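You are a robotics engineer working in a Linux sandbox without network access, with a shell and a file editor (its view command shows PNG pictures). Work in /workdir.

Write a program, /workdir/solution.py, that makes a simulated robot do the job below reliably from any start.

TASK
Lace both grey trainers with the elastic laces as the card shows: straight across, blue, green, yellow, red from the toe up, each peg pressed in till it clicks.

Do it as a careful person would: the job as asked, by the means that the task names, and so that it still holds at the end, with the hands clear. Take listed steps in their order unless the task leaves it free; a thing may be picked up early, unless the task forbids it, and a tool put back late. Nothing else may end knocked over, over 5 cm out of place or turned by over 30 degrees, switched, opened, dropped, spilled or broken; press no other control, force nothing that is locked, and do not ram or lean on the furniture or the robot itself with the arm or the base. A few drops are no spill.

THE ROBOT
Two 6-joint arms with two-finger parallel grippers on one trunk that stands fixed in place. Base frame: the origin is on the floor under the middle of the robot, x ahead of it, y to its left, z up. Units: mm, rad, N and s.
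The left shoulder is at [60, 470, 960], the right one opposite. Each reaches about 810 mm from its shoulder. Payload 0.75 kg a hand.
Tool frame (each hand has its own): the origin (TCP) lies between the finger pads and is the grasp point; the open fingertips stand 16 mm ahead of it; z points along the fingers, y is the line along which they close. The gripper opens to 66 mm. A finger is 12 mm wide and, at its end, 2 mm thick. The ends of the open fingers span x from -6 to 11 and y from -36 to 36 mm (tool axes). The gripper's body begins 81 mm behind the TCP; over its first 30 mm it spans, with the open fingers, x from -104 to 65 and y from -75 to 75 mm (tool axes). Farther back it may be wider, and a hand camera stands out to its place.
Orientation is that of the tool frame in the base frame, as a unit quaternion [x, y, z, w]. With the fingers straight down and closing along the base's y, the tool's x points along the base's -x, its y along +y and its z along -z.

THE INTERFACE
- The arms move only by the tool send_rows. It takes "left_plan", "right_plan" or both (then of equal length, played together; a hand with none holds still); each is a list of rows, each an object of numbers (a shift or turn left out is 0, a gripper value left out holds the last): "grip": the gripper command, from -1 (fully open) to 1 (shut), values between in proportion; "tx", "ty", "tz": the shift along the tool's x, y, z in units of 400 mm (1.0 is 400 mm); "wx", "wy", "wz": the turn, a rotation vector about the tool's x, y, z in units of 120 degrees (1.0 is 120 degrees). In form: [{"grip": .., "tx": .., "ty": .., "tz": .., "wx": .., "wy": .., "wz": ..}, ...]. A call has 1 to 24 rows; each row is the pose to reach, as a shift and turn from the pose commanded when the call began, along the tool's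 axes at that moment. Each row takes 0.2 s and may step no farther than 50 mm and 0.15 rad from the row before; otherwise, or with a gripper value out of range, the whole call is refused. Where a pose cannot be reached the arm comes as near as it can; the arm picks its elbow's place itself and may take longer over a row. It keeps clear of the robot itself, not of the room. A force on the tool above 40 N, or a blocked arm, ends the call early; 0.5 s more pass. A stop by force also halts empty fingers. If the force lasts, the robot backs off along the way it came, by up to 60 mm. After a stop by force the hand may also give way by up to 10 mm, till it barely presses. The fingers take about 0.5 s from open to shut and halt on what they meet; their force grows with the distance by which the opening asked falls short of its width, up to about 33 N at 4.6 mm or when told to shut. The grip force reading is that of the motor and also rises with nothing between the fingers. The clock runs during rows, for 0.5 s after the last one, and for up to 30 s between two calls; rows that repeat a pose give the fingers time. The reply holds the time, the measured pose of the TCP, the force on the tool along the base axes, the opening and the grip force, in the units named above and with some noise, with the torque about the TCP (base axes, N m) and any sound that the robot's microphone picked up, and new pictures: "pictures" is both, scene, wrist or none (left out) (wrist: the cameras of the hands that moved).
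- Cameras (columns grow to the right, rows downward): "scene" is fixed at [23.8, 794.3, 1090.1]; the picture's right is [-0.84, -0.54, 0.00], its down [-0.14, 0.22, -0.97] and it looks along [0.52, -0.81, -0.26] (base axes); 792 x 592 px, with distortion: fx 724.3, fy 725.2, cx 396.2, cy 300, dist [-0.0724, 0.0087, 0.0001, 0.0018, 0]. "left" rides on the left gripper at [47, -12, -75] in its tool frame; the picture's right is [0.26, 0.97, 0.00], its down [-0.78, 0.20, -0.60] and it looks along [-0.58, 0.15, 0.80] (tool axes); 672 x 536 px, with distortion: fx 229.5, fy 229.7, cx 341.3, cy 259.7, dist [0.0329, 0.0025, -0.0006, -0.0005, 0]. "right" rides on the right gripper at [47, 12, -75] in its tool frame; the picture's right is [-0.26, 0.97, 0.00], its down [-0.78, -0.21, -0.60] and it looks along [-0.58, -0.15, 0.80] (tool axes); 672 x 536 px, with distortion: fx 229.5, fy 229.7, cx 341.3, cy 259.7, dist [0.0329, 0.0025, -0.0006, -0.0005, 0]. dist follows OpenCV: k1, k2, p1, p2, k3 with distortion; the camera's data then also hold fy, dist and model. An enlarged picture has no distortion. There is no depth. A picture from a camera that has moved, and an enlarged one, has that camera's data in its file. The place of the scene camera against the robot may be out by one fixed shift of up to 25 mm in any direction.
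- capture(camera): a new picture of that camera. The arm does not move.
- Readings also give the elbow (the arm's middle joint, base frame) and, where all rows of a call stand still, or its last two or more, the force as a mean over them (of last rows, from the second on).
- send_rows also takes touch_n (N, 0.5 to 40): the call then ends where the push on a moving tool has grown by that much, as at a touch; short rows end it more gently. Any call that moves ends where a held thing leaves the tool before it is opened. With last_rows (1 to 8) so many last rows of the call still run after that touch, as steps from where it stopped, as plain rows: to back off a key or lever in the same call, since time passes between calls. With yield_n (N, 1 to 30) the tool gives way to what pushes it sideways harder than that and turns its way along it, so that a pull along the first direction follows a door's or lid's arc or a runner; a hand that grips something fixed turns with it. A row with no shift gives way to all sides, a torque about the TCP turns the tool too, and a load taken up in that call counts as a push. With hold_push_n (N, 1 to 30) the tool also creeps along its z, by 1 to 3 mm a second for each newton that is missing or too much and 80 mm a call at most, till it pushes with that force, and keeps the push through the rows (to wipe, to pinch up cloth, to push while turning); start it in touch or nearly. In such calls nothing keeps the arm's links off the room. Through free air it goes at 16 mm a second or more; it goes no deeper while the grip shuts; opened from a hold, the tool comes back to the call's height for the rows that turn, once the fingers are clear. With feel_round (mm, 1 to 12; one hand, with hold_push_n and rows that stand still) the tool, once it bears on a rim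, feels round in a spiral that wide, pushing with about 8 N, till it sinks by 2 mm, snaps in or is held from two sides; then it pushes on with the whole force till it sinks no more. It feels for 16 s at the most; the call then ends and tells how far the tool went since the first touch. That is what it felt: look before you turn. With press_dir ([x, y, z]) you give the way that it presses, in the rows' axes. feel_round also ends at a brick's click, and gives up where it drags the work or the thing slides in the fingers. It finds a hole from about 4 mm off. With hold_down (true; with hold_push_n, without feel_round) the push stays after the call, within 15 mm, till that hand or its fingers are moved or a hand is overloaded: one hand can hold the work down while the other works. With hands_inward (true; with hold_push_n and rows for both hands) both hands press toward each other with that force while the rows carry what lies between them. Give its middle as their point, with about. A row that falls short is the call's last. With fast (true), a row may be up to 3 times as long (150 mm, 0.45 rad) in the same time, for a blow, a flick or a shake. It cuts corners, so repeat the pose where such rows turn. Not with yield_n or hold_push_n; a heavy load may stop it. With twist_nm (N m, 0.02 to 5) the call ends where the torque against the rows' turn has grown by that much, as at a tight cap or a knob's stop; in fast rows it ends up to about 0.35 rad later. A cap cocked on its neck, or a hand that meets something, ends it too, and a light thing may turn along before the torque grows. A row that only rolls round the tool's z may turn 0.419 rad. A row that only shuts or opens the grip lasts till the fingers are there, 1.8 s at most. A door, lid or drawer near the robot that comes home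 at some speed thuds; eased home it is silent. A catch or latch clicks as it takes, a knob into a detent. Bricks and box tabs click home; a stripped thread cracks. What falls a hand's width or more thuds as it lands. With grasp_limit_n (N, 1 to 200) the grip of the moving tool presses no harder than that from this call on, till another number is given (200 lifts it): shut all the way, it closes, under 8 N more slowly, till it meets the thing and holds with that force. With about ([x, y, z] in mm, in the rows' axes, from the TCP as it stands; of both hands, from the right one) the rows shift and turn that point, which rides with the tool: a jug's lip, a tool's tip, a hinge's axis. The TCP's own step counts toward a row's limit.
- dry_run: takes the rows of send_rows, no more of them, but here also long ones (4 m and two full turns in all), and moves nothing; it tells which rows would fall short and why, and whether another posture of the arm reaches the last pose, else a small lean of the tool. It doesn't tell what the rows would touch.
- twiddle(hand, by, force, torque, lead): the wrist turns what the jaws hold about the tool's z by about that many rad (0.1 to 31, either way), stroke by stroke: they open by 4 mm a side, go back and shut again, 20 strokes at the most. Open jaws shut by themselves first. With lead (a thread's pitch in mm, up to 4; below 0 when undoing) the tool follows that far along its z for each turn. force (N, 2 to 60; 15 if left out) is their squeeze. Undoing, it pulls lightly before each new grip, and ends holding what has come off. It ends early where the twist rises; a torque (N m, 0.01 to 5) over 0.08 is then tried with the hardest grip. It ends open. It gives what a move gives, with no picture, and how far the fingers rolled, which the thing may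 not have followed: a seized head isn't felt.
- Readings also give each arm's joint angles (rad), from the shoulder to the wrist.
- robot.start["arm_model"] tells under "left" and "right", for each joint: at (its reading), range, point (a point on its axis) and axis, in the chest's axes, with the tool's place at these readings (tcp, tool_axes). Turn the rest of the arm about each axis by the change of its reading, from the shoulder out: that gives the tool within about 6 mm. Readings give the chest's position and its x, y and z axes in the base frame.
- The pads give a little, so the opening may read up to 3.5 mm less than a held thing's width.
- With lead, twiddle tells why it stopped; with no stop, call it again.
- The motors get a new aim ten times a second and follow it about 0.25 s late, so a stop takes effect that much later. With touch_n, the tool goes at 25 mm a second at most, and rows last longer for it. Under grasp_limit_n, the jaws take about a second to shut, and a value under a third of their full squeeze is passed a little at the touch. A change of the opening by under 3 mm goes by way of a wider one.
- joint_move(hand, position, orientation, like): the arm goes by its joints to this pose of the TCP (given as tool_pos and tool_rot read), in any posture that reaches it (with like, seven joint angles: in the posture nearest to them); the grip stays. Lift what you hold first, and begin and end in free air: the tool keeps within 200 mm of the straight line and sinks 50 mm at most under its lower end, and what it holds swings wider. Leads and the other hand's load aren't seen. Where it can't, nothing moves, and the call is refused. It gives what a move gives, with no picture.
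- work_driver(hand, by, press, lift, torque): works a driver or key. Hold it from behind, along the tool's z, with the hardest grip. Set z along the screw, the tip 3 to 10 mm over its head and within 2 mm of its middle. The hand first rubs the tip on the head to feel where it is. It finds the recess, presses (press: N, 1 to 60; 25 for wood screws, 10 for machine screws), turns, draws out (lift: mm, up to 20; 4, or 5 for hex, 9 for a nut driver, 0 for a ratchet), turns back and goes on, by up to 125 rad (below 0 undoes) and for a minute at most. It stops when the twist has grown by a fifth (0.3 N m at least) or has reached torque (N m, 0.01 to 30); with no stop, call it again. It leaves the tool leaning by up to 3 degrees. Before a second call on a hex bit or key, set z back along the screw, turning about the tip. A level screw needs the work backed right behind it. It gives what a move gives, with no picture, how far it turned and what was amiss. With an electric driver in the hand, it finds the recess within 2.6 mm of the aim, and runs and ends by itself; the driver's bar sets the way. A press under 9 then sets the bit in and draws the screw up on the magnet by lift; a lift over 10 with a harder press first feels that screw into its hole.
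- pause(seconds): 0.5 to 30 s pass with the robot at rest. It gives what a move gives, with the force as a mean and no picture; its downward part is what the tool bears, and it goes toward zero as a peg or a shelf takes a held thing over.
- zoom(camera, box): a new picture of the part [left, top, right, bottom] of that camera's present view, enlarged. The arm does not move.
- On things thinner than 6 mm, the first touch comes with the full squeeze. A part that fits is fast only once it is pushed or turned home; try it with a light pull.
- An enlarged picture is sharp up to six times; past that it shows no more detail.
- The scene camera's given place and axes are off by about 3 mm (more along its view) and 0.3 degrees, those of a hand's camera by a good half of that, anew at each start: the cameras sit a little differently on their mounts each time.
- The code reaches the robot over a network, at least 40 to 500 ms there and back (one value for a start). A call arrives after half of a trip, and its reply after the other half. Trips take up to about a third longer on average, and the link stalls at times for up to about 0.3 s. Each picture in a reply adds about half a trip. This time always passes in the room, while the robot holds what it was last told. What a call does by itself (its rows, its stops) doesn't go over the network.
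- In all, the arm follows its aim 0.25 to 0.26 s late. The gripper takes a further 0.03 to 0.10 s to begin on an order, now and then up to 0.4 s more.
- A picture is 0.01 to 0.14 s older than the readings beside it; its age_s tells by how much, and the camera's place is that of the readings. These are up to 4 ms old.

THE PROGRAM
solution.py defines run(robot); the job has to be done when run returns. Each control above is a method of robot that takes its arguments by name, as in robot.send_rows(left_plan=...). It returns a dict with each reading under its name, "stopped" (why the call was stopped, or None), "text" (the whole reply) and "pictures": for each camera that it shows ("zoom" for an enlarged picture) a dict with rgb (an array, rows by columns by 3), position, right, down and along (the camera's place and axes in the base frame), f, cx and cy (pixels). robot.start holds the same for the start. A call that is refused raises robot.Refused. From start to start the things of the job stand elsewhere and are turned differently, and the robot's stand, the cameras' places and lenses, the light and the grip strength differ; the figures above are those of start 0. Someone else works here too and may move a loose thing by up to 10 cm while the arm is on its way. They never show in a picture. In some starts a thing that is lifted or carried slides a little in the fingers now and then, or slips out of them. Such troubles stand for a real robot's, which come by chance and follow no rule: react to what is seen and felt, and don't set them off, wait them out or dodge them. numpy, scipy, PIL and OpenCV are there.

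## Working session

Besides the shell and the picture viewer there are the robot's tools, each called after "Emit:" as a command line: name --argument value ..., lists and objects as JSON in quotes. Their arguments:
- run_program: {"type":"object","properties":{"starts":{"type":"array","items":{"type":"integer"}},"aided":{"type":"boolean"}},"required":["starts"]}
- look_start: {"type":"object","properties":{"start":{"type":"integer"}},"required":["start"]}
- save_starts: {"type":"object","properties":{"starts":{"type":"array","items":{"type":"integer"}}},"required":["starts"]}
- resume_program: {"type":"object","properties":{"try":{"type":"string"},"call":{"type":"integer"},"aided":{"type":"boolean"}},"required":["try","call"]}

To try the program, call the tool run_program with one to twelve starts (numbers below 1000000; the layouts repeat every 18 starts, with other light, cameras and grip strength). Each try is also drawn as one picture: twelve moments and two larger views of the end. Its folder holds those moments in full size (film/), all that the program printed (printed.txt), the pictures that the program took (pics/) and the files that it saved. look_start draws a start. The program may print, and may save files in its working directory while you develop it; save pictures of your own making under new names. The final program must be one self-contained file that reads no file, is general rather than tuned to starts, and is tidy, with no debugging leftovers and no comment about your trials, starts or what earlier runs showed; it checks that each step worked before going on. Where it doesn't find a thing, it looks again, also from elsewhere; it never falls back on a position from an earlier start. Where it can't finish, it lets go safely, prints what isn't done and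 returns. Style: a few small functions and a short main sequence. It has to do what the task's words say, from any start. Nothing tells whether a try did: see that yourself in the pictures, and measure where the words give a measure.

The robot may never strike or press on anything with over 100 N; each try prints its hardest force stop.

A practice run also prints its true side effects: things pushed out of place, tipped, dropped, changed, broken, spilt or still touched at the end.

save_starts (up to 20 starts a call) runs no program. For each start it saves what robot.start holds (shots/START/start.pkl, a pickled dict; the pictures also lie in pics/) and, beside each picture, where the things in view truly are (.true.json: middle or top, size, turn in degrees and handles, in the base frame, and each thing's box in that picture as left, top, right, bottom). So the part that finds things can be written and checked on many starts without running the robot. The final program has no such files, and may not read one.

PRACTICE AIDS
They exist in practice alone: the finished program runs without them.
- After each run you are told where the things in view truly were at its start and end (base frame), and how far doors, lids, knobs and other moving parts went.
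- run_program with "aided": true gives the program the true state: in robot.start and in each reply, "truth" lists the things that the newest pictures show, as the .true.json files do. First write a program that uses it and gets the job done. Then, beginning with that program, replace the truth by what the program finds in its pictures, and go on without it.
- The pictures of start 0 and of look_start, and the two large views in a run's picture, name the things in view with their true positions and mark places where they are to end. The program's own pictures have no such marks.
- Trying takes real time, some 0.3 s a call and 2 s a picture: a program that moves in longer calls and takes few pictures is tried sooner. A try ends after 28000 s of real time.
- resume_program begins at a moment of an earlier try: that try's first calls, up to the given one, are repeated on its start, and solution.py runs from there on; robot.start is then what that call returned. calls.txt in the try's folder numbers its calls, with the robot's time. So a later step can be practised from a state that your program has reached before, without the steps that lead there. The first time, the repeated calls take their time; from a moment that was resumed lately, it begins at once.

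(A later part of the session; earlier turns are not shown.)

```bash
cd /workdir; cat src/*.py | head -700
```

```text
from contextlib import suppress
from copy import copy

import cv2
import numpy as np
from scipy.optimize import least_squares
from scipy.spatial import cKDTree
from scipy.spatial.transform import Rotation

X_AXIS, Y_AXIS, UP = np.eye(3)
TABLE = 740.0
TIP = np.array([3.6, 0.0, 16.0])


class Failed(Exception):
    """A step did not work out."""


class NoGrip(Failed):
    """A peg lies where the hand can't take it."""


def retry(step, times=3):
    for _ in range(times - 1):
        with suppress(Failed):
            return step()
    return step()


def norm(v):
    return np.linalg.norm(v, axis=-1)


def unit(v):
    return np.asarray(v, float) / np.maximum(norm(v), 1e-12)[..., None]


def dot(a, b):
    return (a * b).sum(-1)


def angle(a, b):
    return np.arccos(np.clip(dot(unit(a), unit(b)), -1, 1))


def across(v, axis):
    return unit(v - axis * dot(v, axis)[..., None])


def turn(v):
    v = np.asarray(v, float)
    return Rotation.from_rotvec(v.reshape(-1, 3)).as_matrix().reshape(v.shape + (3,))


def about(axis, by):
    return turn(np.asarray(by)[..., None] * axis)


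def turn_of(R):
    return Rotation.from_matrix(R).as_rotvec()


def apply(R, v):
    return (R @ np.asarray(v, float)[..., None])[..., 0]


def inverse(R):
    return np.swapaxes(R, -1, -2)


def frame(z, x):
    """Axes with this z, and with x as near as can be to this x."""
    z, x = np.broadcast_arrays(unit(z), x)
    x = across(x, z)
    return np.stack([x, np.cross(z, x), z], -1)


def leaning(lean, bearing):
    return np.stack(np.broadcast_arrays(np.sin(lean) * np.cos(bearing), np.sin(lean) * np.sin(bearing), np.cos(lean)), -1)


def grid(*values):
    return [v.ravel() for v in np.meshgrid(*values, indexing='ij')]


class View:
    """A picture with its camera's place."""

    def __init__(self, picture):
        self.rgb, self.f = picture['rgb'], picture['f']
        self.p = np.array(picture['position'], float)
        self.R = Rotation.from_matrix(np.array([picture[k] for k in ('right', 'down', 'along')]).T).as_matrix()
        self.K = np.array([[self.f, 0, picture['cx']], [0, picture.get('fy', self.f), picture['cy']], [0, 0, 1.0]])
        self.dist = np.array(picture.get('dist', np.zeros(5)), float)
        self.size = np.array(self.rgb.shape[1::-1])
        self.gains, self.maps = np.ones(3), {}

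    def pixels(self, X):
        Y = (X - self.p) @ self.R
        x = Y[..., :2] / np.maximum(Y[..., 2:], 1.0)
        r2 = np.minimum(dot(x, x), 6.0)[..., None]
        return x * (1 + self.dist[0] * r2 + self.dist[1] * r2 * r2) * self.K.diagonal()[:2] + self.K[:2, 2]

    def shows(self, X, margin=2):
        uv = self.pixels(X)
        return ((uv > margin) & (uv < self.size - margin)).all(-1)

    def scale(self, X):
        """Pixels to the millimetre at a point."""
        return self.f / np.maximum((X - self.p) @ self.R[:, 2], 1.0)

    def rays(self, uv):
        """The rays of pixels in an enlarged picture."""
        x = (np.reshape(uv, (-1, 2)) - self.K[:2, 2]) / self.K.diagonal()[:2]
        return unit(np.c_[x, np.ones(len(x))] @ self.R.T)

    def at_height(self, uv, z):
        d = self.rays(uv)
        return self.p + d * ((z - self.p[2]) / np.minimum(d[:, 2], -0.01))[:, None]


class Arm:
    """One arm: its kinematics, their calibration, its moves and its camera."""
    JOINTS = [0, 1, 3, 4, 5, 6]
    TOOL = frame(X_AXIS, -UP)
    STIFFNESS = 1000 * np.array([110, 280, 250, 55, 150, 12.0])
    CORNERS = np.hstack([grid([4], [-35, 35], [16, -10]), grid([-22, 22], [-60, 60], [-46]), grid([-30, 30], [-75, 75], [-81]),
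                         grid([66], [0], [-70]), grid([-104], [-24, 24], [-100, -135]), grid([-45, 45], [-45, 45], [-150])]).T

    def __init__(self, robot, side):
        self.robot, self.side, self.sign = robot, side, 1 if side == 'left' else -1
        model = robot.start['arm_model'][side]
        points, at = np.array(model['point']), model['at']
        self.limits = np.array(model['range'])[self.JOINTS]
        self.shoulder = points[1] + np.round(robot.start['chest position'], -1)
        self.upper, self.fore, self.hand = norm(np.diff([points[1], points[3], points[5], model['tcp']], axis=0))
        self.bend = angle(points[3] - points[1], UP) - at[1]
        self.offsets, self.mount, self.bias = np.zeros((3, 6))
        self.grip, self.aim, self.synced, self.clicks, self.gains = -1.0, None, False, 0, np.ones(3)
        self.lens = View(self.note(robot.send_rows(**{side + '_plan': [{'tz': 0.0}] * 2}, pictures='wrist'))['pictures'][side])
        self.eye = (self.lens.p - self.p) @ self.R, self.R.T @ self.lens.R

    def forward(self, q):
        q = np.moveaxis(q, -1, 0)
        waist = about(UP, -self.sign * q[0])
        fore = waist @ about(Y_AXIS, q[1] + q[2] - np.pi / 2)
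        R = fore @ about(X_AXIS, -self.sign * q[3]) @ about(Y_AXIS, q[4]) @ about(X_AXIS, -self.sign * q[5]) @ self.TOOL
        elbow = self.shoulder + self.upper * leaning(q[1] + self.bend, -self.sign * q[0])
        return elbow + self.fore * fore[..., 0] + self.hand * R[..., 2], R

    def backward(self, p, R):
        w = p - self.hand * R[..., 2] - self.shoulder
        bearing, d = np.arctan2(w[..., 1], w[..., 0]), norm(w)
        flex = np.arccos(np.clip((d * d - self.upper ** 2 - self.fore ** 2) / (2 * self.upper * self.fore), -1, 1))
        lean = angle(w, UP) - np.arctan2(self.fore * np.sin(flex), self.upper + self.fore * np.cos(flex))
        W = inverse(about(UP, bearing) @ about(Y_AXIS, lean + flex - np.pi / 2)) @ R @ self.TOOL.T
        rolls = np.arctan2(W[..., 1, 0], -W[..., 2, 0]), np.arctan2(W[..., 0, 1], W[..., 0, 2])
        return np.stack([-self.sign * bearing, lean - self.bend, flex + self.bend, -self.sign * rolls[0],
                         np.arccos(np.clip(W[..., 0, 0], -1, 1)), -self.sign * rolls[1]], -1)

    def pose(self, q):
        return self.forward(q + self.offsets)

    def joints(self, p, R):
        return self.backward(p, R) - self.offsets

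    def room(self, q):
        """How far these joint angles are from a limit, a stretched elbow or a straight wrist (rad)."""
        low, high = np.maximum(self.limits[:, 0], [-9, -9, 0.5, -9, 0.2, -9]), np.minimum(self.limits[:, 1] - 0.04, [9, 9, 2.55, 9, 9, 9])
        return np.minimum(q - low, high - q).min(-1)

    def near_stand(self, p, R):
        """By how much the hand at these poses comes too near to the beam that bears the arms, or to its own shoulder (mm)."""
        X = p[..., None, :] + self.CORNERS @ inverse(R) - self.shoulder
        beam = np.hypot(np.maximum(X[..., 0] - 100, 0), np.maximum(X[..., 2] + 140, 0))
        return np.maximum(np.maximum(33 - beam, 115 - norm(X[..., :2])).max(-1), 0)

    def raised(self, q, height):
        """The posture with the fingertips at least this high, and as much nearer or farther as the reach asks for."""
        p, R = self.pose(q)
        if p[2] >= height:
            return q
        p[2] = height
        w = p - self.hand * R[:, 2] - self.shoulder
        span = np.sqrt(np.maximum(np.array([300, 592]) ** 2 - w[2] ** 2, 150 ** 2))
        p[:2] += unit(w[:2]) * (np.clip(norm(w[:2]), *span) - norm(w[:2]))
        return np.clip(np.unwrap([q, self.joints(p, R)], axis=0)[1], self.limits[:, 0] + 0.04, self.limits[:, 1] - 0.04)

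    def note(self, reply):
        self.reply, self.width = reply, reply[self.side + '_grip_width']
        self.clicks += 'snap' in str(reply.get('heard'))
        q = np.array(reply[self.side + '_joint angles'])[self.JOINTS]
        p = self.forward(q + np.vstack([np.zeros(6), 1e-4 * np.eye(6)]))[0]
        J = (p[1:] - p[0]) / 1e-4
        self.q = q + np.linalg.solve(J @ J.T + np.eye(6) * 330 ** 2, J @ (reply[self.side + '_tool_pos'] - p[0]))
        self.p, self.R = self.pose(self.q)
        return reply

    def lag(self, q, way):
        """How far the joints stay from their command, by their weight and friction; way is 1 rising, -1 falling."""
        p, R = self.forward(q)
        reach = norm((p - 110 * R[:, 2] - self.shoulder)[:2])
        rising = np.array([-2.5, 0.01 * reach, 0, -2, -3, -2]) / 1000
        falling = np.array([2.7, 3.5 + 0.061 * reach, 14, 5, 4, 2]) / 1000
        return (rising + falling) / 2 + way * (rising - falling) / 2

    def give(self, q, push):
        """How far the joints give way when the fingertips push with this force."""
        p, R = self.pose(q + np.vstack([np.zeros(6), 1e-4 * np.eye(6)]))
        tips = p + R @ TIP
        return (tips[1:] - tips[0]) / 1e-4 @ push / self.STIFFNESS

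    def sync(self):
        """Set the commanded pose anew; only in free air."""
        q = self.q - self.lag(self.q, 0)
        p, R = self.forward(q)
        try:
            self.note(self.robot.joint_move(hand=self.side, position=list(p), orientation=list(Rotation.from_matrix(R).as_quat()), like=list(np.insert(q, 2, 0))))
            self.aim, self.synced = (p, R), True
        except self.robot.Refused:
            say('SYNC REFUSED', self.q)  #dbg
            self.aim = self.aim or (p, R)

    def send(self, rows, fast=False):
        """Send rows; gives whether they ran to their end."""
        rows = [dict(zip(('grip', 'tx', 'ty', 'tz', 'wx', 'wy', 'wz'), map(float, [self.grip, *row]))) for row in rows]
        try:
            reply = self.note(self.robot.send_rows(**{self.side + '_plan': rows}, fast=bool(fast)))
            if not (reply['stopped'] or 'measured one' in reply['text'] or 'out of reach' in reply['text']):
                return True
            say('STOP', stop_text(reply), self.q)  #dbg
        except self.robot.Refused as refusal:
            say('REFUSED', refusal)  #dbg
            self.wait()
        self.aim, self.synced = self.forward(self.q), False
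        return False

    def wait(self):
        self.note(self.robot.pause(seconds=0.5))

    def follow(self, path, push=np.zeros(3), fast=False):
        """Pass through these joint angles, aiming off by the joints' lag and by what they give under a push (N)."""
        aims, way = [self.aim], np.zeros(6)
        for before, q in zip([self.q, *path], path):
            way = np.clip(way + (q - before) / 0.001, -1, 1)
            (p0, R0), (p, R) = aims[-1], self.forward(q - self.lag(q, way) - self.bias + self.give(q, push))
            w = turn_of(R @ R0.T)
            n = int(max(norm(p - p0) / 48, norm(w) / 0.14) / (3 if fast else 1)) + 1
            aims += [(p0 + s * (p - p0), turn(s * w) @ R0) for s in np.arange(1, n + 1) / n]
        for first in range(1, len(aims), 24):
            (p0, R0), part = self.aim, aims[first:first + 24]
            self.aim = part[-1]
            if not self.send([np.r_[(p - p0) @ R0 / 400, turn_of(R0.T @ R) / np.radians(120)] for p, R in part], fast=fast):
                raise Failed('the arm was stopped')

    def line(self, start, goal, step):
        """The joint angles along a straight move of the fingertips."""
        (p0, R0), (p, R) = start, goal
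        w, shift = turn_of(R @ R0.T), p + R @ TIP - p0 - R0 @ TIP
        n = int(max(norm(shift) / step, norm(w) / 0.07)) + 1
        s = np.arange(n + 1)[:, None] / n
        axes = turn(s * w) @ R0
        return self.joints(p0 + R0 @ TIP + s * shift - axes @ TIP, axes)

    def smooth(self, path):
        return self.room(path[1:]).min() > -0.08 and np.abs(np.diff(path, axis=0)).max() < 0.45

    def miss(self, p, R):
        return self.p + self.R @ TIP - p - R @ TIP

    def go(self, p, R, step=25, within=np.inf, loose=np.zeros(3)):
        """Move straight to a pose, and home in till the fingertips are within so much of it, or thrice that along the loose way."""
        path = self.line((self.p, self.R), (p, R), step)
        if not self.smooth(path):
            say('  OOR', self.room(path[1:]).min().round(2), np.abs(np.diff(path, axis=0)).max().round(2), path[0], path[-1])  #dbg
            raise Failed('a pose is out of reach')
        self.follow(path[1:])
        for count in range(6):
            miss = self.miss(p, R)
            if norm(miss - 2 / 3 * loose * (miss @ loose)) < within * (1 + 0.1 * count):
                break
            self.bias = np.clip(self.bias + 0.6 * (self.q - path[-1]), -0.006, 0.006)
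            self.follow(path[-1:])
        self.count = count  #dbg

    def swing(self, q, fast=True):
        """Go by the joints."""
        self.bias = np.zeros(6)
        if not self.synced:
            self.sync()
        p, R = self.pose(np.linspace(self.q, q, 41))
        pace = max(norm(np.diff(p, axis=0)).max() / 30, norm(turn_of(inverse(R[1:]) @ R[:-1])).max() / 0.11, np.abs(q - self.q).max() / 40 / 0.15)
        path = np.linspace(self.q, q, int(40 * pace / (2.2 if fast else 1)) + 2)
        self.follow([0.8 * path[0] + 0.2 * path[1], *path[1:], q, q], fast=fast)

    def open_to(self, width):
        self.grip = np.clip(1 - width / 33.0, -1, 1)
        self.send(np.zeros((2, 6)))

    def place(self, view):
        """Move a hand picture's camera from where it is read to where it truly is."""
        if not hasattr(view, 'q'):
            R = view.R @ self.eye[1].T
            view.q, view.width, view.gains = self.backward(view.p - R @ self.eye[0], R), self.width, self.gains
        view.tool = p, R = self.pose(view.q)
        view.p, view.R = p + R @ (self.eye[0] + self.mount[:3]), R @ turn(self.mount[3:]) @ self.eye[1]
        return view

    def zoom(self, X, radius):
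        """An enlarged picture that reaches so far round a point."""
        lens = self.lens
        lens.p, lens.R = self.p + self.R @ self.eye[0], self.R @ self.eye[1]
        half = np.clip(lens.scale(X) * radius, 45, 260) * np.array([1.25, 1])
        uv = np.clip(lens.pixels(X), half, lens.size - half)
        return self.place(View(self.robot.zoom(camera=self.side, box=[int(v) for v in np.r_[uv - half, uv + half]])['pictures']['zoom']))


# A lace's length between the middles of its pegs' heads; the tints at which its colour begins and is certain.
LACES = {'blue': (55.5, 0.1, 0.4), 'green': (60.5, 0.15, 0.45), 'yellow': (64.5, 0.58, 0.78), 'red': (69.0, 0.56, 0.74)}
COLOURS = list(LACES)
# A peg: half its head's length, the head's radius and that of its rounded top edge, and how far the pin reaches from its middle.
HEAD, RADIUS, ROUNDING, PIN_TIP = 6.0, 5.7, 1.5, 14.0
CIRCLE = leaning(np.pi / 2, np.arange(48) * np.pi / 24)[:, :2]
SPHERE = leaning(np.arccos(np.linspace(-1, 1, 400)), np.arange(400) * 2.39996)


def sample(img, uv):
    flat = np.zeros((uv.size // 2000 + 1, 1000, 2), np.float32)
    flat.ravel()[:uv.size] = uv.ravel()
    out = cv2.remap(img, flat, None, cv2.INTER_LINEAR, borderMode=cv2.BORDER_REPLICATE)
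    return out.reshape((-1,) + img.shape[2:])[:uv.size // 2].reshape(uv.shape[:-1] + img.shape[2:])


def yellow_glare(rgb):
    """The small patches of a picture that are yellow, but so bright that red and green are both at their limit."""
    r, g, b = cv2.split(cv2.GaussianBlur(rgb.astype(np.float32), (0, 0), 1.0))
    bright = (g > max(0.88 * g.max(), 170)) & (g - b > 8) & (np.abs(r - g) < 0.25 * (g - b))
< truncated lines 338-451 >
...s a pin's two edges along this axis, below 0 where it should have them but hasn't."""
        view, along = self.view, np.arange(7.5, 12.1, 0.75)
        side = unit(np.cross(axis, centre - view.p))
        middle = centre + along[:, None] * axis[:, None]
        colours = np.log(sample(view.rgb, view.pixels(middle[:, :, None] + np.arange(-3.3, 3.4, 0.3)[:, None] * side[:, None, None])) + 15.0)
        steps = colours[:, :, 3:] - colours[:, :, :-3]
        ray = unit(centre - view.p)
        cos = (axis @ ray)[:, None]
        shows = ((cos < 0) | (along * np.sqrt(1 - cos * cos) > HEAD * (np.sqrt(1 - cos * cos) + cos) + 0.5)) & view.shows(middle) & ~behind_fingers(view, middle)
        edges = norm((steps * shows[..., None, None]).sum(1)) / np.maximum(shows.sum(1), 1)[:, None]
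        return (np.minimum(np.minimum(edges[:, 2:7].max(1), edges[:, -7:-2].max(1)), 0.5) - 0.2) * shows.mean(1)


def refine(patches, peg, prior=None):
    """Bring a pose to its best fit; gives it with the area that still differs (square millimetres a picture)."""
    steps = np.vstack([np.zeros(6), np.diag([0.1] * 3 + [0.02] * 3)])
    for _ in range(12):
        tried = peg.nudged(steps)
        misses = np.hstack([patch.misses(tried) * patch.step for patch in patches])
        area = np.abs(misses[0]).sum() * patches[0].step / len(patches)
        if prior:
            misses = np.hstack([misses, prior(tried)])
        J = misses[1:] - misses[0]
        peg = peg.nudged(-np.linalg.solve(J @ J.T + 0.01 * np.eye(6), J @ misses[0]) @ steps[1:])
    return peg, area


def fit_peg(views, colour, centre, floor):
    """The pose of the peg whose head is near a point, and the area that doesn't fit. Its pin doesn't reach below the floor."""
    def sunk(centre, axis):
        return 8 * np.maximum(floor - 2 - (centre + PIN_TIP * axis)[..., 2], 0)
    patches = [Patch(view, colour, centre, 1.0) for view in views]
    cost = sunk(centre, SPHERE) + sum(((patch.head(centre, SPHERE) - patch.seen) ** 2).sum(1) - 25 * patch.pin_shows(centre, SPHERE) for patch in patches)
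    stubs = sum((patch.rod(centre, SPHERE, 6, 14) * (1 - 2 * patch.seen) * (norm(np.cross(patch.rays, centre - patch.view.p)) > 8)).sum(1) for patch in patches)
    square = np.where(np.abs(SPHERE @ SPHERE.T) < 0.15, stubs, np.inf)
    cost, fits = cost + square.min(1), []
    for _ in range(3):
        i = cost.argmin()
        cost[SPHERE @ SPHERE[i] > 0.8] = np.inf
        for axis in (SPHERE[i], -SPHERE[i]):
            peg, area = refine(patches, Peg(centre, axis, across(SPHERE[square[i].argmin()], axis)))
            near = unit(peg.axis + 0.06 * np.vstack([np.zeros(3), np.eye(3), -np.eye(3)]))
            fits.append((area + sunk(peg.centre, peg.axis) - 25 * np.mean([patch.pin_shows(peg.centre, near) for patch in patches], axis=0).max(), peg))
    peg = min(fits, key=lambda fit: fit[0])[1]
    return refine([Patch(view, colour, peg.centre, 0.5) for view in views], peg, lambda tried: 5 * tried.cord[:, 2:])


def head_places(views, colour, X, reach, heights):
    """Roughly where these pictures show pegs' heads of a colour within reach of a point."""
    x, y, z = grid(np.arange(-reach, reach, 2.0), np.arange(-reach, reach, 2.0), np.arange(*heights, 2.0))
    points, fill = np.c_[X[0] + x, X[1] + y, z], []
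    for view in views:
        k = view.scale(X)
        fill.append(sample(cv2.GaussianBlur(solid(view, colour, k), (0, 0), 3.5 * k), view.pixels(points)) * view.shows(points, 4 * k))
        points, fill = points[fill[-1] > 0.52], [f[fill[-1] > 0.52] for f in fill]
    score, places = np.mean(fill, axis=0), []
    while score.any() and len(places) < 3:
        places.append(points[score.argmax()])
        score = score * np.all([norm(np.cross(points - places[-1], unit(places[-1] - view.p))) > 9 for view in views], axis=0)
    return places


def cord_piece(views, colour, peg, distance):
    """The piece of cord so far from a peg, as a pose whose axis runs along it."""
    bends = np.transpose(grid(*[np.arange(-0.03, 0.031, 0.0015)] * 2)) @ frame(peg.cord, peg.axis).T[:2]
    along = distance + np.arange(-14, 5, 2.0)[:, None, None]
    points = peg.centre + along * peg.cord + (along - 3) ** 2 * bends
    shown = sum(sample(cv2.GaussianBlur(tint(view, colour), (0, 0), view.scale(peg.centre)), view.pixels(points)).mean(0) for view in views)
    points = points[:, np.argmax(shown - 200 * dot(bends, bends))]
    way = unit(points[-1] - points[-5])
    return Peg(points[-3], way, across(UP, way))


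def track_peg(view, colour, peg):
    """A peg's pose in a single new picture, and the area that doesn't fit. Its depth is taken as known."""
    ray = unit(peg.centre - view.p)

    def near(tried):
        return np.c_[2 * (tried.centre - peg.centre) @ ray, 15 * (tried.axis - peg.axis), 5 * (tried.cord - peg.cord)]
    rough = refine([Patch(view, colour, peg.centre, 1.2)], peg, near)[0]
    return refine([Patch(view, colour, rough.centre, 0.5)], rough, near)


def pitched(view, colour, peg):
    """Set a gripped peg's pitch between the fingers by the edges of its head: the two ends, and the rim that faces the camera."""
    hinge, ray = view.tool[1][:, 1], unit(peg.centre - view.p)
    logs = np.log(cv2.GaussianBlur(view.rgb.astype(np.float32), (0, 0), 0.12 * view.scale(peg.centre)) + 20)
    pitch, shift = grid(np.radians(np.arange(-45, 46, 1.5)), np.arange(-1.5, 1.55, 0.1))
    tried = peg.nudged(np.c_[np.outer(shift, np.cross(ray, hinge)), np.outer(pitch, hinge)])
    arc = apply(about(tried.axis, np.linspace(-0.75, 0.75, 11)[:, None]), -across(ray, tried.axis))
    way, facing, core = across(tried.axis, ray), np.sign(tried.axis @ ray), RADIUS - ROUNDING

    def edges(*rings, out=0.0):
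        X = np.array([tried.centre + np.reshape(radius, (-1, 1)) * arc + along * tried.axis + out * way for radius, along in rings])
        steps = sample(logs, view.pixels(X + 0.1 * way)) - sample(logs, view.pixels(X - 0.1 * way))
        return np.log(0.1 + 5 * norm(steps.mean(1))).mean(0)
    ends = edges((-facing * core, ROUNDING - HEAD), out=-ROUNDING) + edges((facing * RADIUS, HEAD - 0.2))
    rounded = edges(*[(core + ROUNDING * np.sin(t), ROUNDING * (1 - np.cos(t)) - HEAD) for t in np.linspace(0.3, 1.5, 5)])
    top = 3 * rounded - 2 * edges((core - 0.6, -HEAD), (core - 1.2, -HEAD), (RADIUS, -3.7), (RADIUS, -2.9))
    underside = 2 * edges((RADIUS, HEAD - 0.2)) - edges((RADIUS - 1, HEAD - 0.2), (RADIUS, HEAD - 1.2))
    outline = 0.16 * (Patch(view, colour, peg.centre, 0.8, corded=False).misses(tried) ** 2).sum(1)
    return tried[np.argmax(ends + np.where(facing > 0, top, underside) - outline - pitch ** 2 - 0.2 * shift ** 2)]


def held_peg(view, colour, guess):
    """The pose of a gripped peg in the tool's axes, and the area that doesn't fit."""
    ray = unit(guess.centre - (view.p - view.tool[0]) @ view.tool[1])

    def gripped(tried):
        held = tried.seen_from(*view.tool)
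        shift = held.centre - guess.centre
        return np.c_[3 * held.centre[:, 1], 40 * held.axis[:, 1], 0.3 * shift, 0.5 * shift @ ray, 2 * (held.axis - guess.axis), 3 * (held.cord - guess.cord)]
    patch = Patch(view, colour, guess.moved(*view.tool).centre, 0.8, corded=False)
    fits = [refine([patch], guess.nudged(np.array([shift, 0, 0, 0, pitch, 0])).moved(*view.tool), gripped) for shift in (-3, 0, 3) for pitch in (-0.35, 0, 0.35)]
    peg = min(fits, key=lambda fit: fit[1] + norm(gripped(fit[0][None]))[0] ** 2)[0]
    peg, area = refine([Patch(view, colour, peg.centre, 0.35, corded=False)], peg, gripped)
    peg = pitched(view, colour, peg)
    patch, spins = Patch(view, colour, peg.centre, 0.6), np.linspace(-0.8, 0.8, 17)
    ways = about(peg.axis, spins) @ peg.cord
    stubs = patch.rod(peg.centre, ways, 6, 14) * (1 - patch.head(peg.centre, peg.axis)) @ (2 * patch.seen - 1)
    peg.cord = ways[np.argmax(stubs - 30 * spins ** 2)]
    return peg.seen_from(*view.tool), area


# A left shoe's eyelets, pair by pair from the toe, outer one first (x to the toe, y to the left), and their axes.
EYELET_HEIGHT = 78.6
EYELETS = np.array([[37.2, 25.6, -6.7], [37.2, -25.7, -6.8], [12.2, 27.5, -1.7], [12.4, -27.3, -1.8],
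                    [-12.5, 28.6, 3.2], [-12.0, -28.55, 2.9], [-37.55, 29.75, 7.8], [-36.9, -29.9, 6.8]])
EYELET_AXES = unit([[.32, -.04, .95], [.32, .03, .95], [.22, .12, .97], [.21, -.14, .97],
                    [.26, .2, .945], [.22, -.25, .94], [.19, .36, .91], [.14, -.53, .84]])
HOLE = 2.25
# Cross-sections of a shoe from heel to toe: place, half width, and height against the middle of the eyelets.
SECTIONS = np.array([[-156, 0, 5], [-148, 24, 12], [-130, 36, 10], [-100, 42, 8], [-60, 44, 11], [-37, 45, 7.3], [37, 53, -7],
                     [60, 53, -14], [90, 47, -20], [108, 36, -27], [126, 0, -45]])


def fit_disc(grey, centre, shape):
    """The ellipse that bounds a dark disc in a lighter ring, or None."""
    radii = np.linspace(0.3, 1.7, 29)
    for _ in range(3):
        spokes = CIRCLE @ shape.T
        profile = sample(grey, centre + radii[:, None] * spokes[:, None])
        dark, light = np.median(profile[:, :4]), np.median(profile[:, 19:27], axis=1)
        if np.percentile(light, 15) < 1.45 * dark:
            return None
        level = (dark + np.minimum(light, np.median(light))) / 2
        k, j = np.maximum((profile > level[:, None]).argmax(1), 1), np.arange(len(CIRCLE))
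        r = radii[k - 1] + 0.05 * np.clip((level - profile[j, k - 1]) / (profile[j, k] - profile[j, k - 1] + 1e-6), 0, 1)
        centre, (a, b), t = cv2.fitEllipse((centre + r[:, None] * spokes).astype(np.float32))
        if not 0.5 < a <= b < 200:
            return None
        centre, shape = np.array(centre), about(UP, np.radians(t))[:2, :2] * [a / 2, b / 2]
    return (centre, shape) if r.std() < 0.05 + 0.25 / a else None


def dark_discs(rgb, radius):
    """The dark discs of about this radius (pixels): their middles and radii, and the ratio of blue to red round them."""
    colour = rgb.astype(np.float32)
    grey = cv2.GaussianBlur(colour.mean(2), (0, 0), 0.6) + 8
    found = []
    for level in np.geomspace(16, 150, 18):
        _, labels, stats, centres = cv2.connectedComponentsWithStats((grey < level).astype(np.uint8), connectivity=4)
        area = stats[:, 4]
        for i in np.flatnonzero((area > 0.4 * radius ** 2) & (area < 9 * radius ** 2) & (area > 0.4 * stats[:, 2] * stats[:, 3])):
            x, y, w, h = stats[i, :4]
            if i == 0 or any(norm(centres[i] - c) < max(2, min(w, h) / 2) for c, _ in found):
                continue
            spread, axes = np.linalg.eigh(np.cov(np.argwhere(labels[y:y + h, x:x + w] == i)[:, ::-1].T, bias=True) + np.eye(2) / 12)
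            if spread[0] > 0.06 * spread[1] and area[i] > 0.88 * 4 * np.pi * np.sqrt(spread.prod()):
                found += filter(None, [fit_disc(grey, centres[i], axes * 2 * np.sqrt(spread))])
    around = [np.median(sample(colour, c + 3.0 * CIRCLE @ shape.T), axis=0) for c, shape in found]
    return np.array([[*c, np.linalg.norm(shape, 2), b / (r + 1)] for (c, shape), (r, _, b) in zip(found, around)]).reshape(-1, 4)


def holes(view, X):
    """The pixels of the holes that a picture shows at about the height of a point, and which of them lie in something grey."""
    if 'holes' not in view.maps:
        discs = dark_discs(view.rgb, HOLE * view.scale(X))
        size = discs[:, 2] / HOLE / view.scale(view.at_height(discs[:, :2], X[2]))
        discs = discs[(size > 0.6) & (size < 1.7)]
        blueness = discs[:, 3] * view.gains[2] / view.gains[0]
        view.maps['holes'] = discs[:, :2], blueness > max(0.7, 0.75 * np.percentile(np.r_[blueness, 0], 80))
    return view.maps['holes']


def heads(view, colour, X):
    """The pixels of the pegs' heads that a picture shows at about the distance of a point."""
    k = view.scale(X)
    fill = cv2.GaussianBlur(solid(view, colour, k), (0, 0), 3.5 * k)
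    return np.argwhere((fill == cv2.dilate(fill, disc(5 * k))) & (fill > 0.52))[:8, ::-1].astype(float)


def flat(X):
    return X[..., :2] @ [1, 1j]


def pair_of(colour):
    """The numbers of a lace's outer and inner eyelet."""
    return 2 * COLOURS.index(colour) + np.arange(2)


class Shoe:
    def __init__(self, sign, p, R):
        self.sign, self.p, self.R, self.clicked = sign, np.array(p, float), R, np.zeros(8, bool)

    def eyelets(self):
        return self.p + (EYELETS * [1, self.sign, 1]) @ self.R.T

    def axes(self):
        return (EYELET_AXES * [1, self.sign, 1]) @ self.R.T

    def marks(self):
        """The empty eyelets, and the heads of the pegs in the others."""
        return self.eyelets() + HEAD * self.axes() * self.clicked[:, None]

    def seat(self, k):
        """The pose of a peg that is home in an eyelet."""
        eyelets, axis = self.eyelets(), self.axes()[k]
        return Peg(eyelets[k] + HEAD * axis, -axis, across(eyelets[k ^ 1] - eyelets[k], axis))

    def holds(self, peg, k):
        """Whether a peg has its pin in an eyelet, clicked or not."""
        seat = self.seat(k)
        tip = (peg.centre + PIN_TIP * peg.axis * np.sign(peg.axis @ seat.axis) - seat.centre) @ seat.axes()
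        return tip[2] > HEAD + 1.5 and norm(tip[:2]) < 3.5 + 0.2 * (tip[2] - HEAD) and norm(peg.centre - seat.centre) < 8

    def above(self, X, margin=0.0):
        """How far points are above the shoe and its laces, grown sideways by a margin."""
        along, aside, z = np.moveaxis((X - self.p) @ self.R, -1, 0)
        tongue = (np.abs(aside) + margin < 16) & (np.abs(along + 5) < 50)
        x, y = along - np.clip(along, -margin, margin), np.maximum(np.abs(aside) - margin, 0)
        half, top = (np.interp(x, SECTIONS[:, 0], SECTIONS[:, k]) for k in (1, 2))
        above = z + EYELET_HEIGHT + 12 * tongue - (top + EYELET_HEIGHT) * np.maximum(1 - ((y + 0.01) / (half + 0.001)) ** 6, 0) ** 0.2
        for k in np.flatnonzero(self.clicked):
            x, y, top = (EYELETS[k] + HEAD * EYELET_AXES[k]) * [1, self.sign, 1]
            over_peg = np.hypot(along - x, aside - y) < 7.5 + margin
            over_cord = self.clicked[k ^ 1] & (margin > 2) & (np.abs(along - x) < 4 + margin) & (np.abs(aside) < abs(y))
            above = np.where(over_peg | over_cord, np.minimum(above, z - top - 5 - 2 * over_peg), above)
        return above

    def match(self, view, within):
        """The numbers and pixels of the marks that show near where they are expected."""
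        marks, found = self.marks(), {}
        for k in np.flatnonzero(view.shows(marks, 4 * view.scale(self.p)) & ~(self.clicked & behind_fingers(view, marks))):
            if self.clicked[k]:
                peg, area = track_peg(view, COLOURS[k // 2], self.seat(k))
                near = view.pixels(peg.centre[None])[:int(area < 30)]
            else:
                near = holes(view, self.p)[0]
            near = near[norm(near - view.pixels(marks[k])) < within * view.scale(marks[k])]
```

```bash
cd /workdir; cat src/e_plan.py
```

```text
LIFT = 12.0


def strain(arm, p, R):
    """A cost for poses near or past the limits of the reach."""
    room = arm.room(arm.joints(p, R))
    return np.where(room < 0, 1000, 8 * np.maximum(0.15 - room, 0) + 3 * arm.near_stand(p, R))


def pose_cost(bench, p, R, width=OPENING):
    cost = strain(bench.arm, p, R)
    cost[cost < 100] += 1.5 * bench.crowding(p[cost < 100], R[cost < 100], width)
    return cost


def gripping(peg, roll, slant, flip):
    """Tool poses that pinch a peg's head: roll round its axis from the cord, slant from its axis, and the camera's side."""
    axes = peg.axes() @ about(UP, roll) @ about(Y_AXIS, slant)
    R = axes @ about(UP, np.pi * flip)
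    return peg.centre + 2.2 * R[..., 2] - 0.8 * peg.axis * np.asarray(slant < 1.7)[..., None] - R @ TIP, R


def usable(bench, peg, p, R, cost, width=OPENING):
    """The cheapest of some grips for a peg: their poses, the peg's poses in the hand, and their costs."""
    cost = cost + pose_cost(bench, p, R, width)
    cost[cost < 12] += pose_cost(bench, (p - 28 * R[..., 2])[cost < 12], R[cost < 12], width)
    fingers = p[:, None] + hand_points(width)[:84] @ inverse(R)
    for centre in bench.clutter:
        cost += 2 * np.maximum(7.5 - norm(fingers - centre).min(1), 0)
    for centre, before in bench.tried:
        cost += 3 * (norm(centre - peg.centre) < 8) * np.maximum(1 - norm(turn_of(before.T @ R)), 0)
    keep = np.argsort(cost)[:min((cost < 12).sum(), 200)]
    return p[keep], R[keep], peg.seen_from(p, R)[keep], cost[keep]


def head_grips(bench, peg):
    """Grips on a peg's head. A finger that comes down on the cord rolls the peg."""
    roll, slant, flip = grid(np.radians(np.arange(-180, 180, 10)), np.radians(np.arange(5, 180, 10)), [0, 1])
    rolled = np.where(np.abs(roll) < 2.5, roll - np.clip(roll, -1.05, 1.05), 0)
    cost = np.interp(np.degrees(np.abs(roll)), [0, 50, 90, 110, 140, 160, 180], [0, 0, 1.2, 6, 6, 0.5, 0.3])
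    return usable(bench, Peg(peg.centre, peg.axis, about(peg.axis, rolled) @ peg.cord), *gripping(peg, roll, slant, flip), cost)


def cord_grips(bench, colour, peg, distance=24):
    """Grips on the cord near a peg."""
    piece = cord_piece(bench.views, colour, peg, distance)
    piece.centre[2] -= np.clip(bench.above(piece.centre) - 4, -3, 2.5)
    roll, slant, flip = grid(np.radians(np.arange(-50, 51, 10)), np.radians(np.arange(30, 151, 10)), [0, 1])
    return usable(bench, peg, *gripping(piece, np.pi + roll, slant, flip), 2 * roll ** 2, CORD_OPENING)


def by_cord(held):
    return norm(held.centre - TIP) > 12


def carrying(held, goal):
    """The tool pose that brings a held peg to a goal."""
    R = goal.axes() @ inverse(held.axes())
    return goal.centre - apply(R, held.centre), R


def goal_costs(bench, held, goals, costs, width):
    """For each held peg, the whole cost of bringing it to each of some goals."""
    p, R = carrying(held[:, None], goals)
    costs = np.broadcast_to(costs, p.shape[:2]) + strain(bench.arm, p + 25 * UP, R)
    total = np.full(costs.shape, 1000.0)
    total[costs < 50] = costs[costs < 50] + pose_cost(bench, p[costs < 50], R[costs < 50], width)
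    return total


def seatings(bench, held, k):
    """Poses in which a peg may be pressed into an eyelet, and their costs for each held peg. A free end is kept off the laces nearer the toe."""
    seat = bench.shoe.seat(k)
    spin, tilt = grid(np.radians(np.arange(-60, 61, 10)), [0, 1, 2, 3, 4])
    tilts = 0.1 * np.array([[0, 0, 0], [1, 0, 0], [-1, 0, 0], [0, 1, 0], [0, -1, 0]])[tilt] @ seat.axes().T
    R = turn(tilts) @ about(seat.axis, spin)
    goals = Peg(seat.centre + HEAD * (seat.axis - R @ seat.axis), R @ seat.axis, R @ seat.cord)
    toeward = np.degrees(np.abs(spin)) * np.sign((goals.cord - seat.cord) @ bench.shoe.R[:, 0])
    spun = (spin / 0.5) ** 2 if bench.shoe.clicked[k ^ 1] else np.interp(toeward, [-60, -30, 0, 10, 20, 30, 60], [3, 0.8, 0, 0.35, 1.4, 8, 40])
    slant, viewed = np.degrees([angle(held.axis, UP), angle(held.axis, held.centre - bench.arm.eye[0])])
    awkward = (1.5 * (held.axis[:, 0] > 0.3) + np.interp(slant, [58, 66, 75, 85, 95, 115, 125], [0, 0.3, 2, 4, 7, 14, 100])
               + np.interp(viewed, [10, 20, 28, 72, 85, 100, 112], [4, 1, 0, 0, 2, 2, 0]))
    return goals, goal_costs(bench, held, goals, awkward[:, None] + spun + 2.5 * (tilt > 0), 15)


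def table_lies(bench, colour, k):
    """Poses in which a peg may be laid down beside the shoe so that it is easy to grip for lacing, and their costs."""
    x, y, bearing, hand = grid([-150, -110, -45, -10, 25, 100], [120, 150, 180, 210, 250], np.radians(np.arange(0, 360, 30)), [-1, 1])
    axis, cord = leaning(np.pi / 2, bearing), leaning(np.pi / 2, bearing + hand * np.pi / 2)
    middle = bench.beside_shoe(x, y)
    reach = middle[:, None] + np.array([-42, 0, 42, 0, 0])[:, None] * cord[:, None] + np.array([0, 0, 0, -20, 20])[:, None] * axis[:, None]
    on = bench.on_board(reach, -4).all(1)
    lies = Peg(middle - 30 * cord + (HEAD + 1.5 + BOARD[2] * on[:, None]) * UP, axis, cord)
    others = np.vstack([bench.shoe.p] + [X for other, X in bench.loose.items() if other != colour])
    cost = 20 * (~on & bench.on_board(reach, 8).any(1)) + np.maximum(30 - cKDTree(others[:, :2]).query(reach[..., :2])[0].min(1), 0) / 2
    side = bench.arm.sign * (1 if k % 2 else -1)
    wanted = hand == -side
    taken = Peg(lies.centre + 60 * cord * ~wanted[:, None], axis, np.where(wanted[:, None], cord, -cord))
    p, R = gripping(taken, np.pi / 2 * side, np.radians(50), 0)
    cost = cost + 1.0 * ~wanted + 2 * pose_cost(bench, p, R) + 2 * strain(bench.arm, p - 50 * R[..., 2], R) + norm(middle - bench.beside_shoe(-20, 150)) / 200
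    keep = np.concatenate([np.flatnonzero(kind)[np.argsort(cost[kind])[:45]] for kind in (wanted, ~wanted)])
    return lies[keep], cost[keep]


def flap_lies(bench, k):
    """Poses in which a peg may be laid down on the shoe next to its eyelet, best with the pin toward the heel, and their costs."""
    seat = bench.shoe.seat(k)
    pitch, spin, roll = grid(np.radians(np.arange(10, 121, 15)), [-0.6, -0.3, 0, 0.3, 0.6], [-0.8, -0.4, 0, 0.4, 0.8])
    R = about(UP, spin) @ about(bench.shoe.R[:, 1], pitch) @ about(seat.axis, roll)
    centre = seat.centre + np.outer(np.interp(pitch, [0, 1.0, 1.6], [10, 4, 2.5]), UP) + 2 * seat.cord
    return Peg(centre, R @ seat.axis, R @ seat.cord), (np.abs(pitch - 1.1) + np.abs(spin) + 0.6 * np.abs(roll)) * 3


def layings(bench, held, colour, k):
    """Poses in which a peg may be laid down for a better grip, and their costs for each held peg; these vary more with each grip."""
    goals, costs = flap_lies(bench, k) if bench.shoe.clicked[k ^ 1] else table_lies(bench, colour, k)
    return goals, goal_costs(bench, held, goals, costs + np.random.uniform(0, len(bench.tried), len(costs)), OPENING)


def swinging(shoe, peg, k):
    """The turns about a seated peg by which its cord is raised, swung to the heel's side of the empty eyelet, and lowered."""
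    swing = np.angle(flat(shoe.seat(k ^ 1).cord - 0.4 * shoe.R[:, 0]) / flat(peg.cord))
    share, rise = np.array([[0, 0, 0, 0.25, 0.5, 0.75, 1, 1, 1], [0.25, 0.5, 0.75, 0.75, 0.75, 0.7, 0.6, 0.3, 0.05]])
    R = about(UP, share * swing) @ about(unit(np.cross(peg.cord, UP)), rise)
    return Peg(np.tile(peg.centre, (len(R), 1)), R @ peg.axis, R @ peg.cord)


def straight(arm, start, held, goal):
    """Whether the hand can carry a peg straight from a pose to just above a goal."""
    p, R = carrying(held, goal)
    return arm.smooth(arm.line(start, (p + LIFT * UP, R), 5))


def best_goal(bench, goals, costs, limit, near=True):
    """The cheapest goal for the peg in the hand; near, it is one that the hand can go straight to, and with little turning."""
    arm = bench.arm
    turning = norm(turn_of(carrying(bench.held, goals)[1] @ arm.R.T))
    for i in np.argsort(costs[0] + 1.5 * near * turning):
        if costs[0, i] < limit and (not near or straight(arm, (arm.p, arm.R), bench.held, goals[i])):
            return goals[i]
    say('  no goal', costs.min().round(1), limit, arm.q)  #dbg
    raise Failed('the peg sits too badly in the hand')


def choose(bench, colour, pegs, k):
    """Which peg to take and by which pose, how it will sit in the hand, and whether it can go straight to its eyelet."""
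    heads, plans = [(peg, *head_grips(bench, peg)) for peg in pegs], []
    for direct, handicap, options in ((True, 0, heads), (False, 5, heads), (False, 11, ((peg, *cord_grips(bench, colour, peg)) for peg in pegs))):
        if plans and min(plan[0] for plan in plans) < handicap:
            break
        for peg, p, R, held, cost in options:
            if not len(cost):
                continue
            goals, further = seatings(bench, held, k) if direct else layings(bench, held, colour, k)
            total = 2 * cost + further.min(1) + handicap
            for i in np.argsort(total)[:40]:
                if not bench.shoe.clicked[k ^ 1] or straight(bench.arm, (p[i] + LIFT * UP, R[i]), held[i], goals[further[i].argmin()]):
                    plans.append((total[i], peg, (p[i], R[i]), held[i], direct))
                    say('  plan', handicap, cost[i].round(1), further[i].min().round(1), describe_grip(bench, peg, R[i]), level=2)  #dbg
                    break
    if not plans or min(plan[0] for plan in plans) > 50:
        raise NoGrip('no grip on the lace can be reached')
    return min(plans, key=lambda plan: plan[0])[1:]
```

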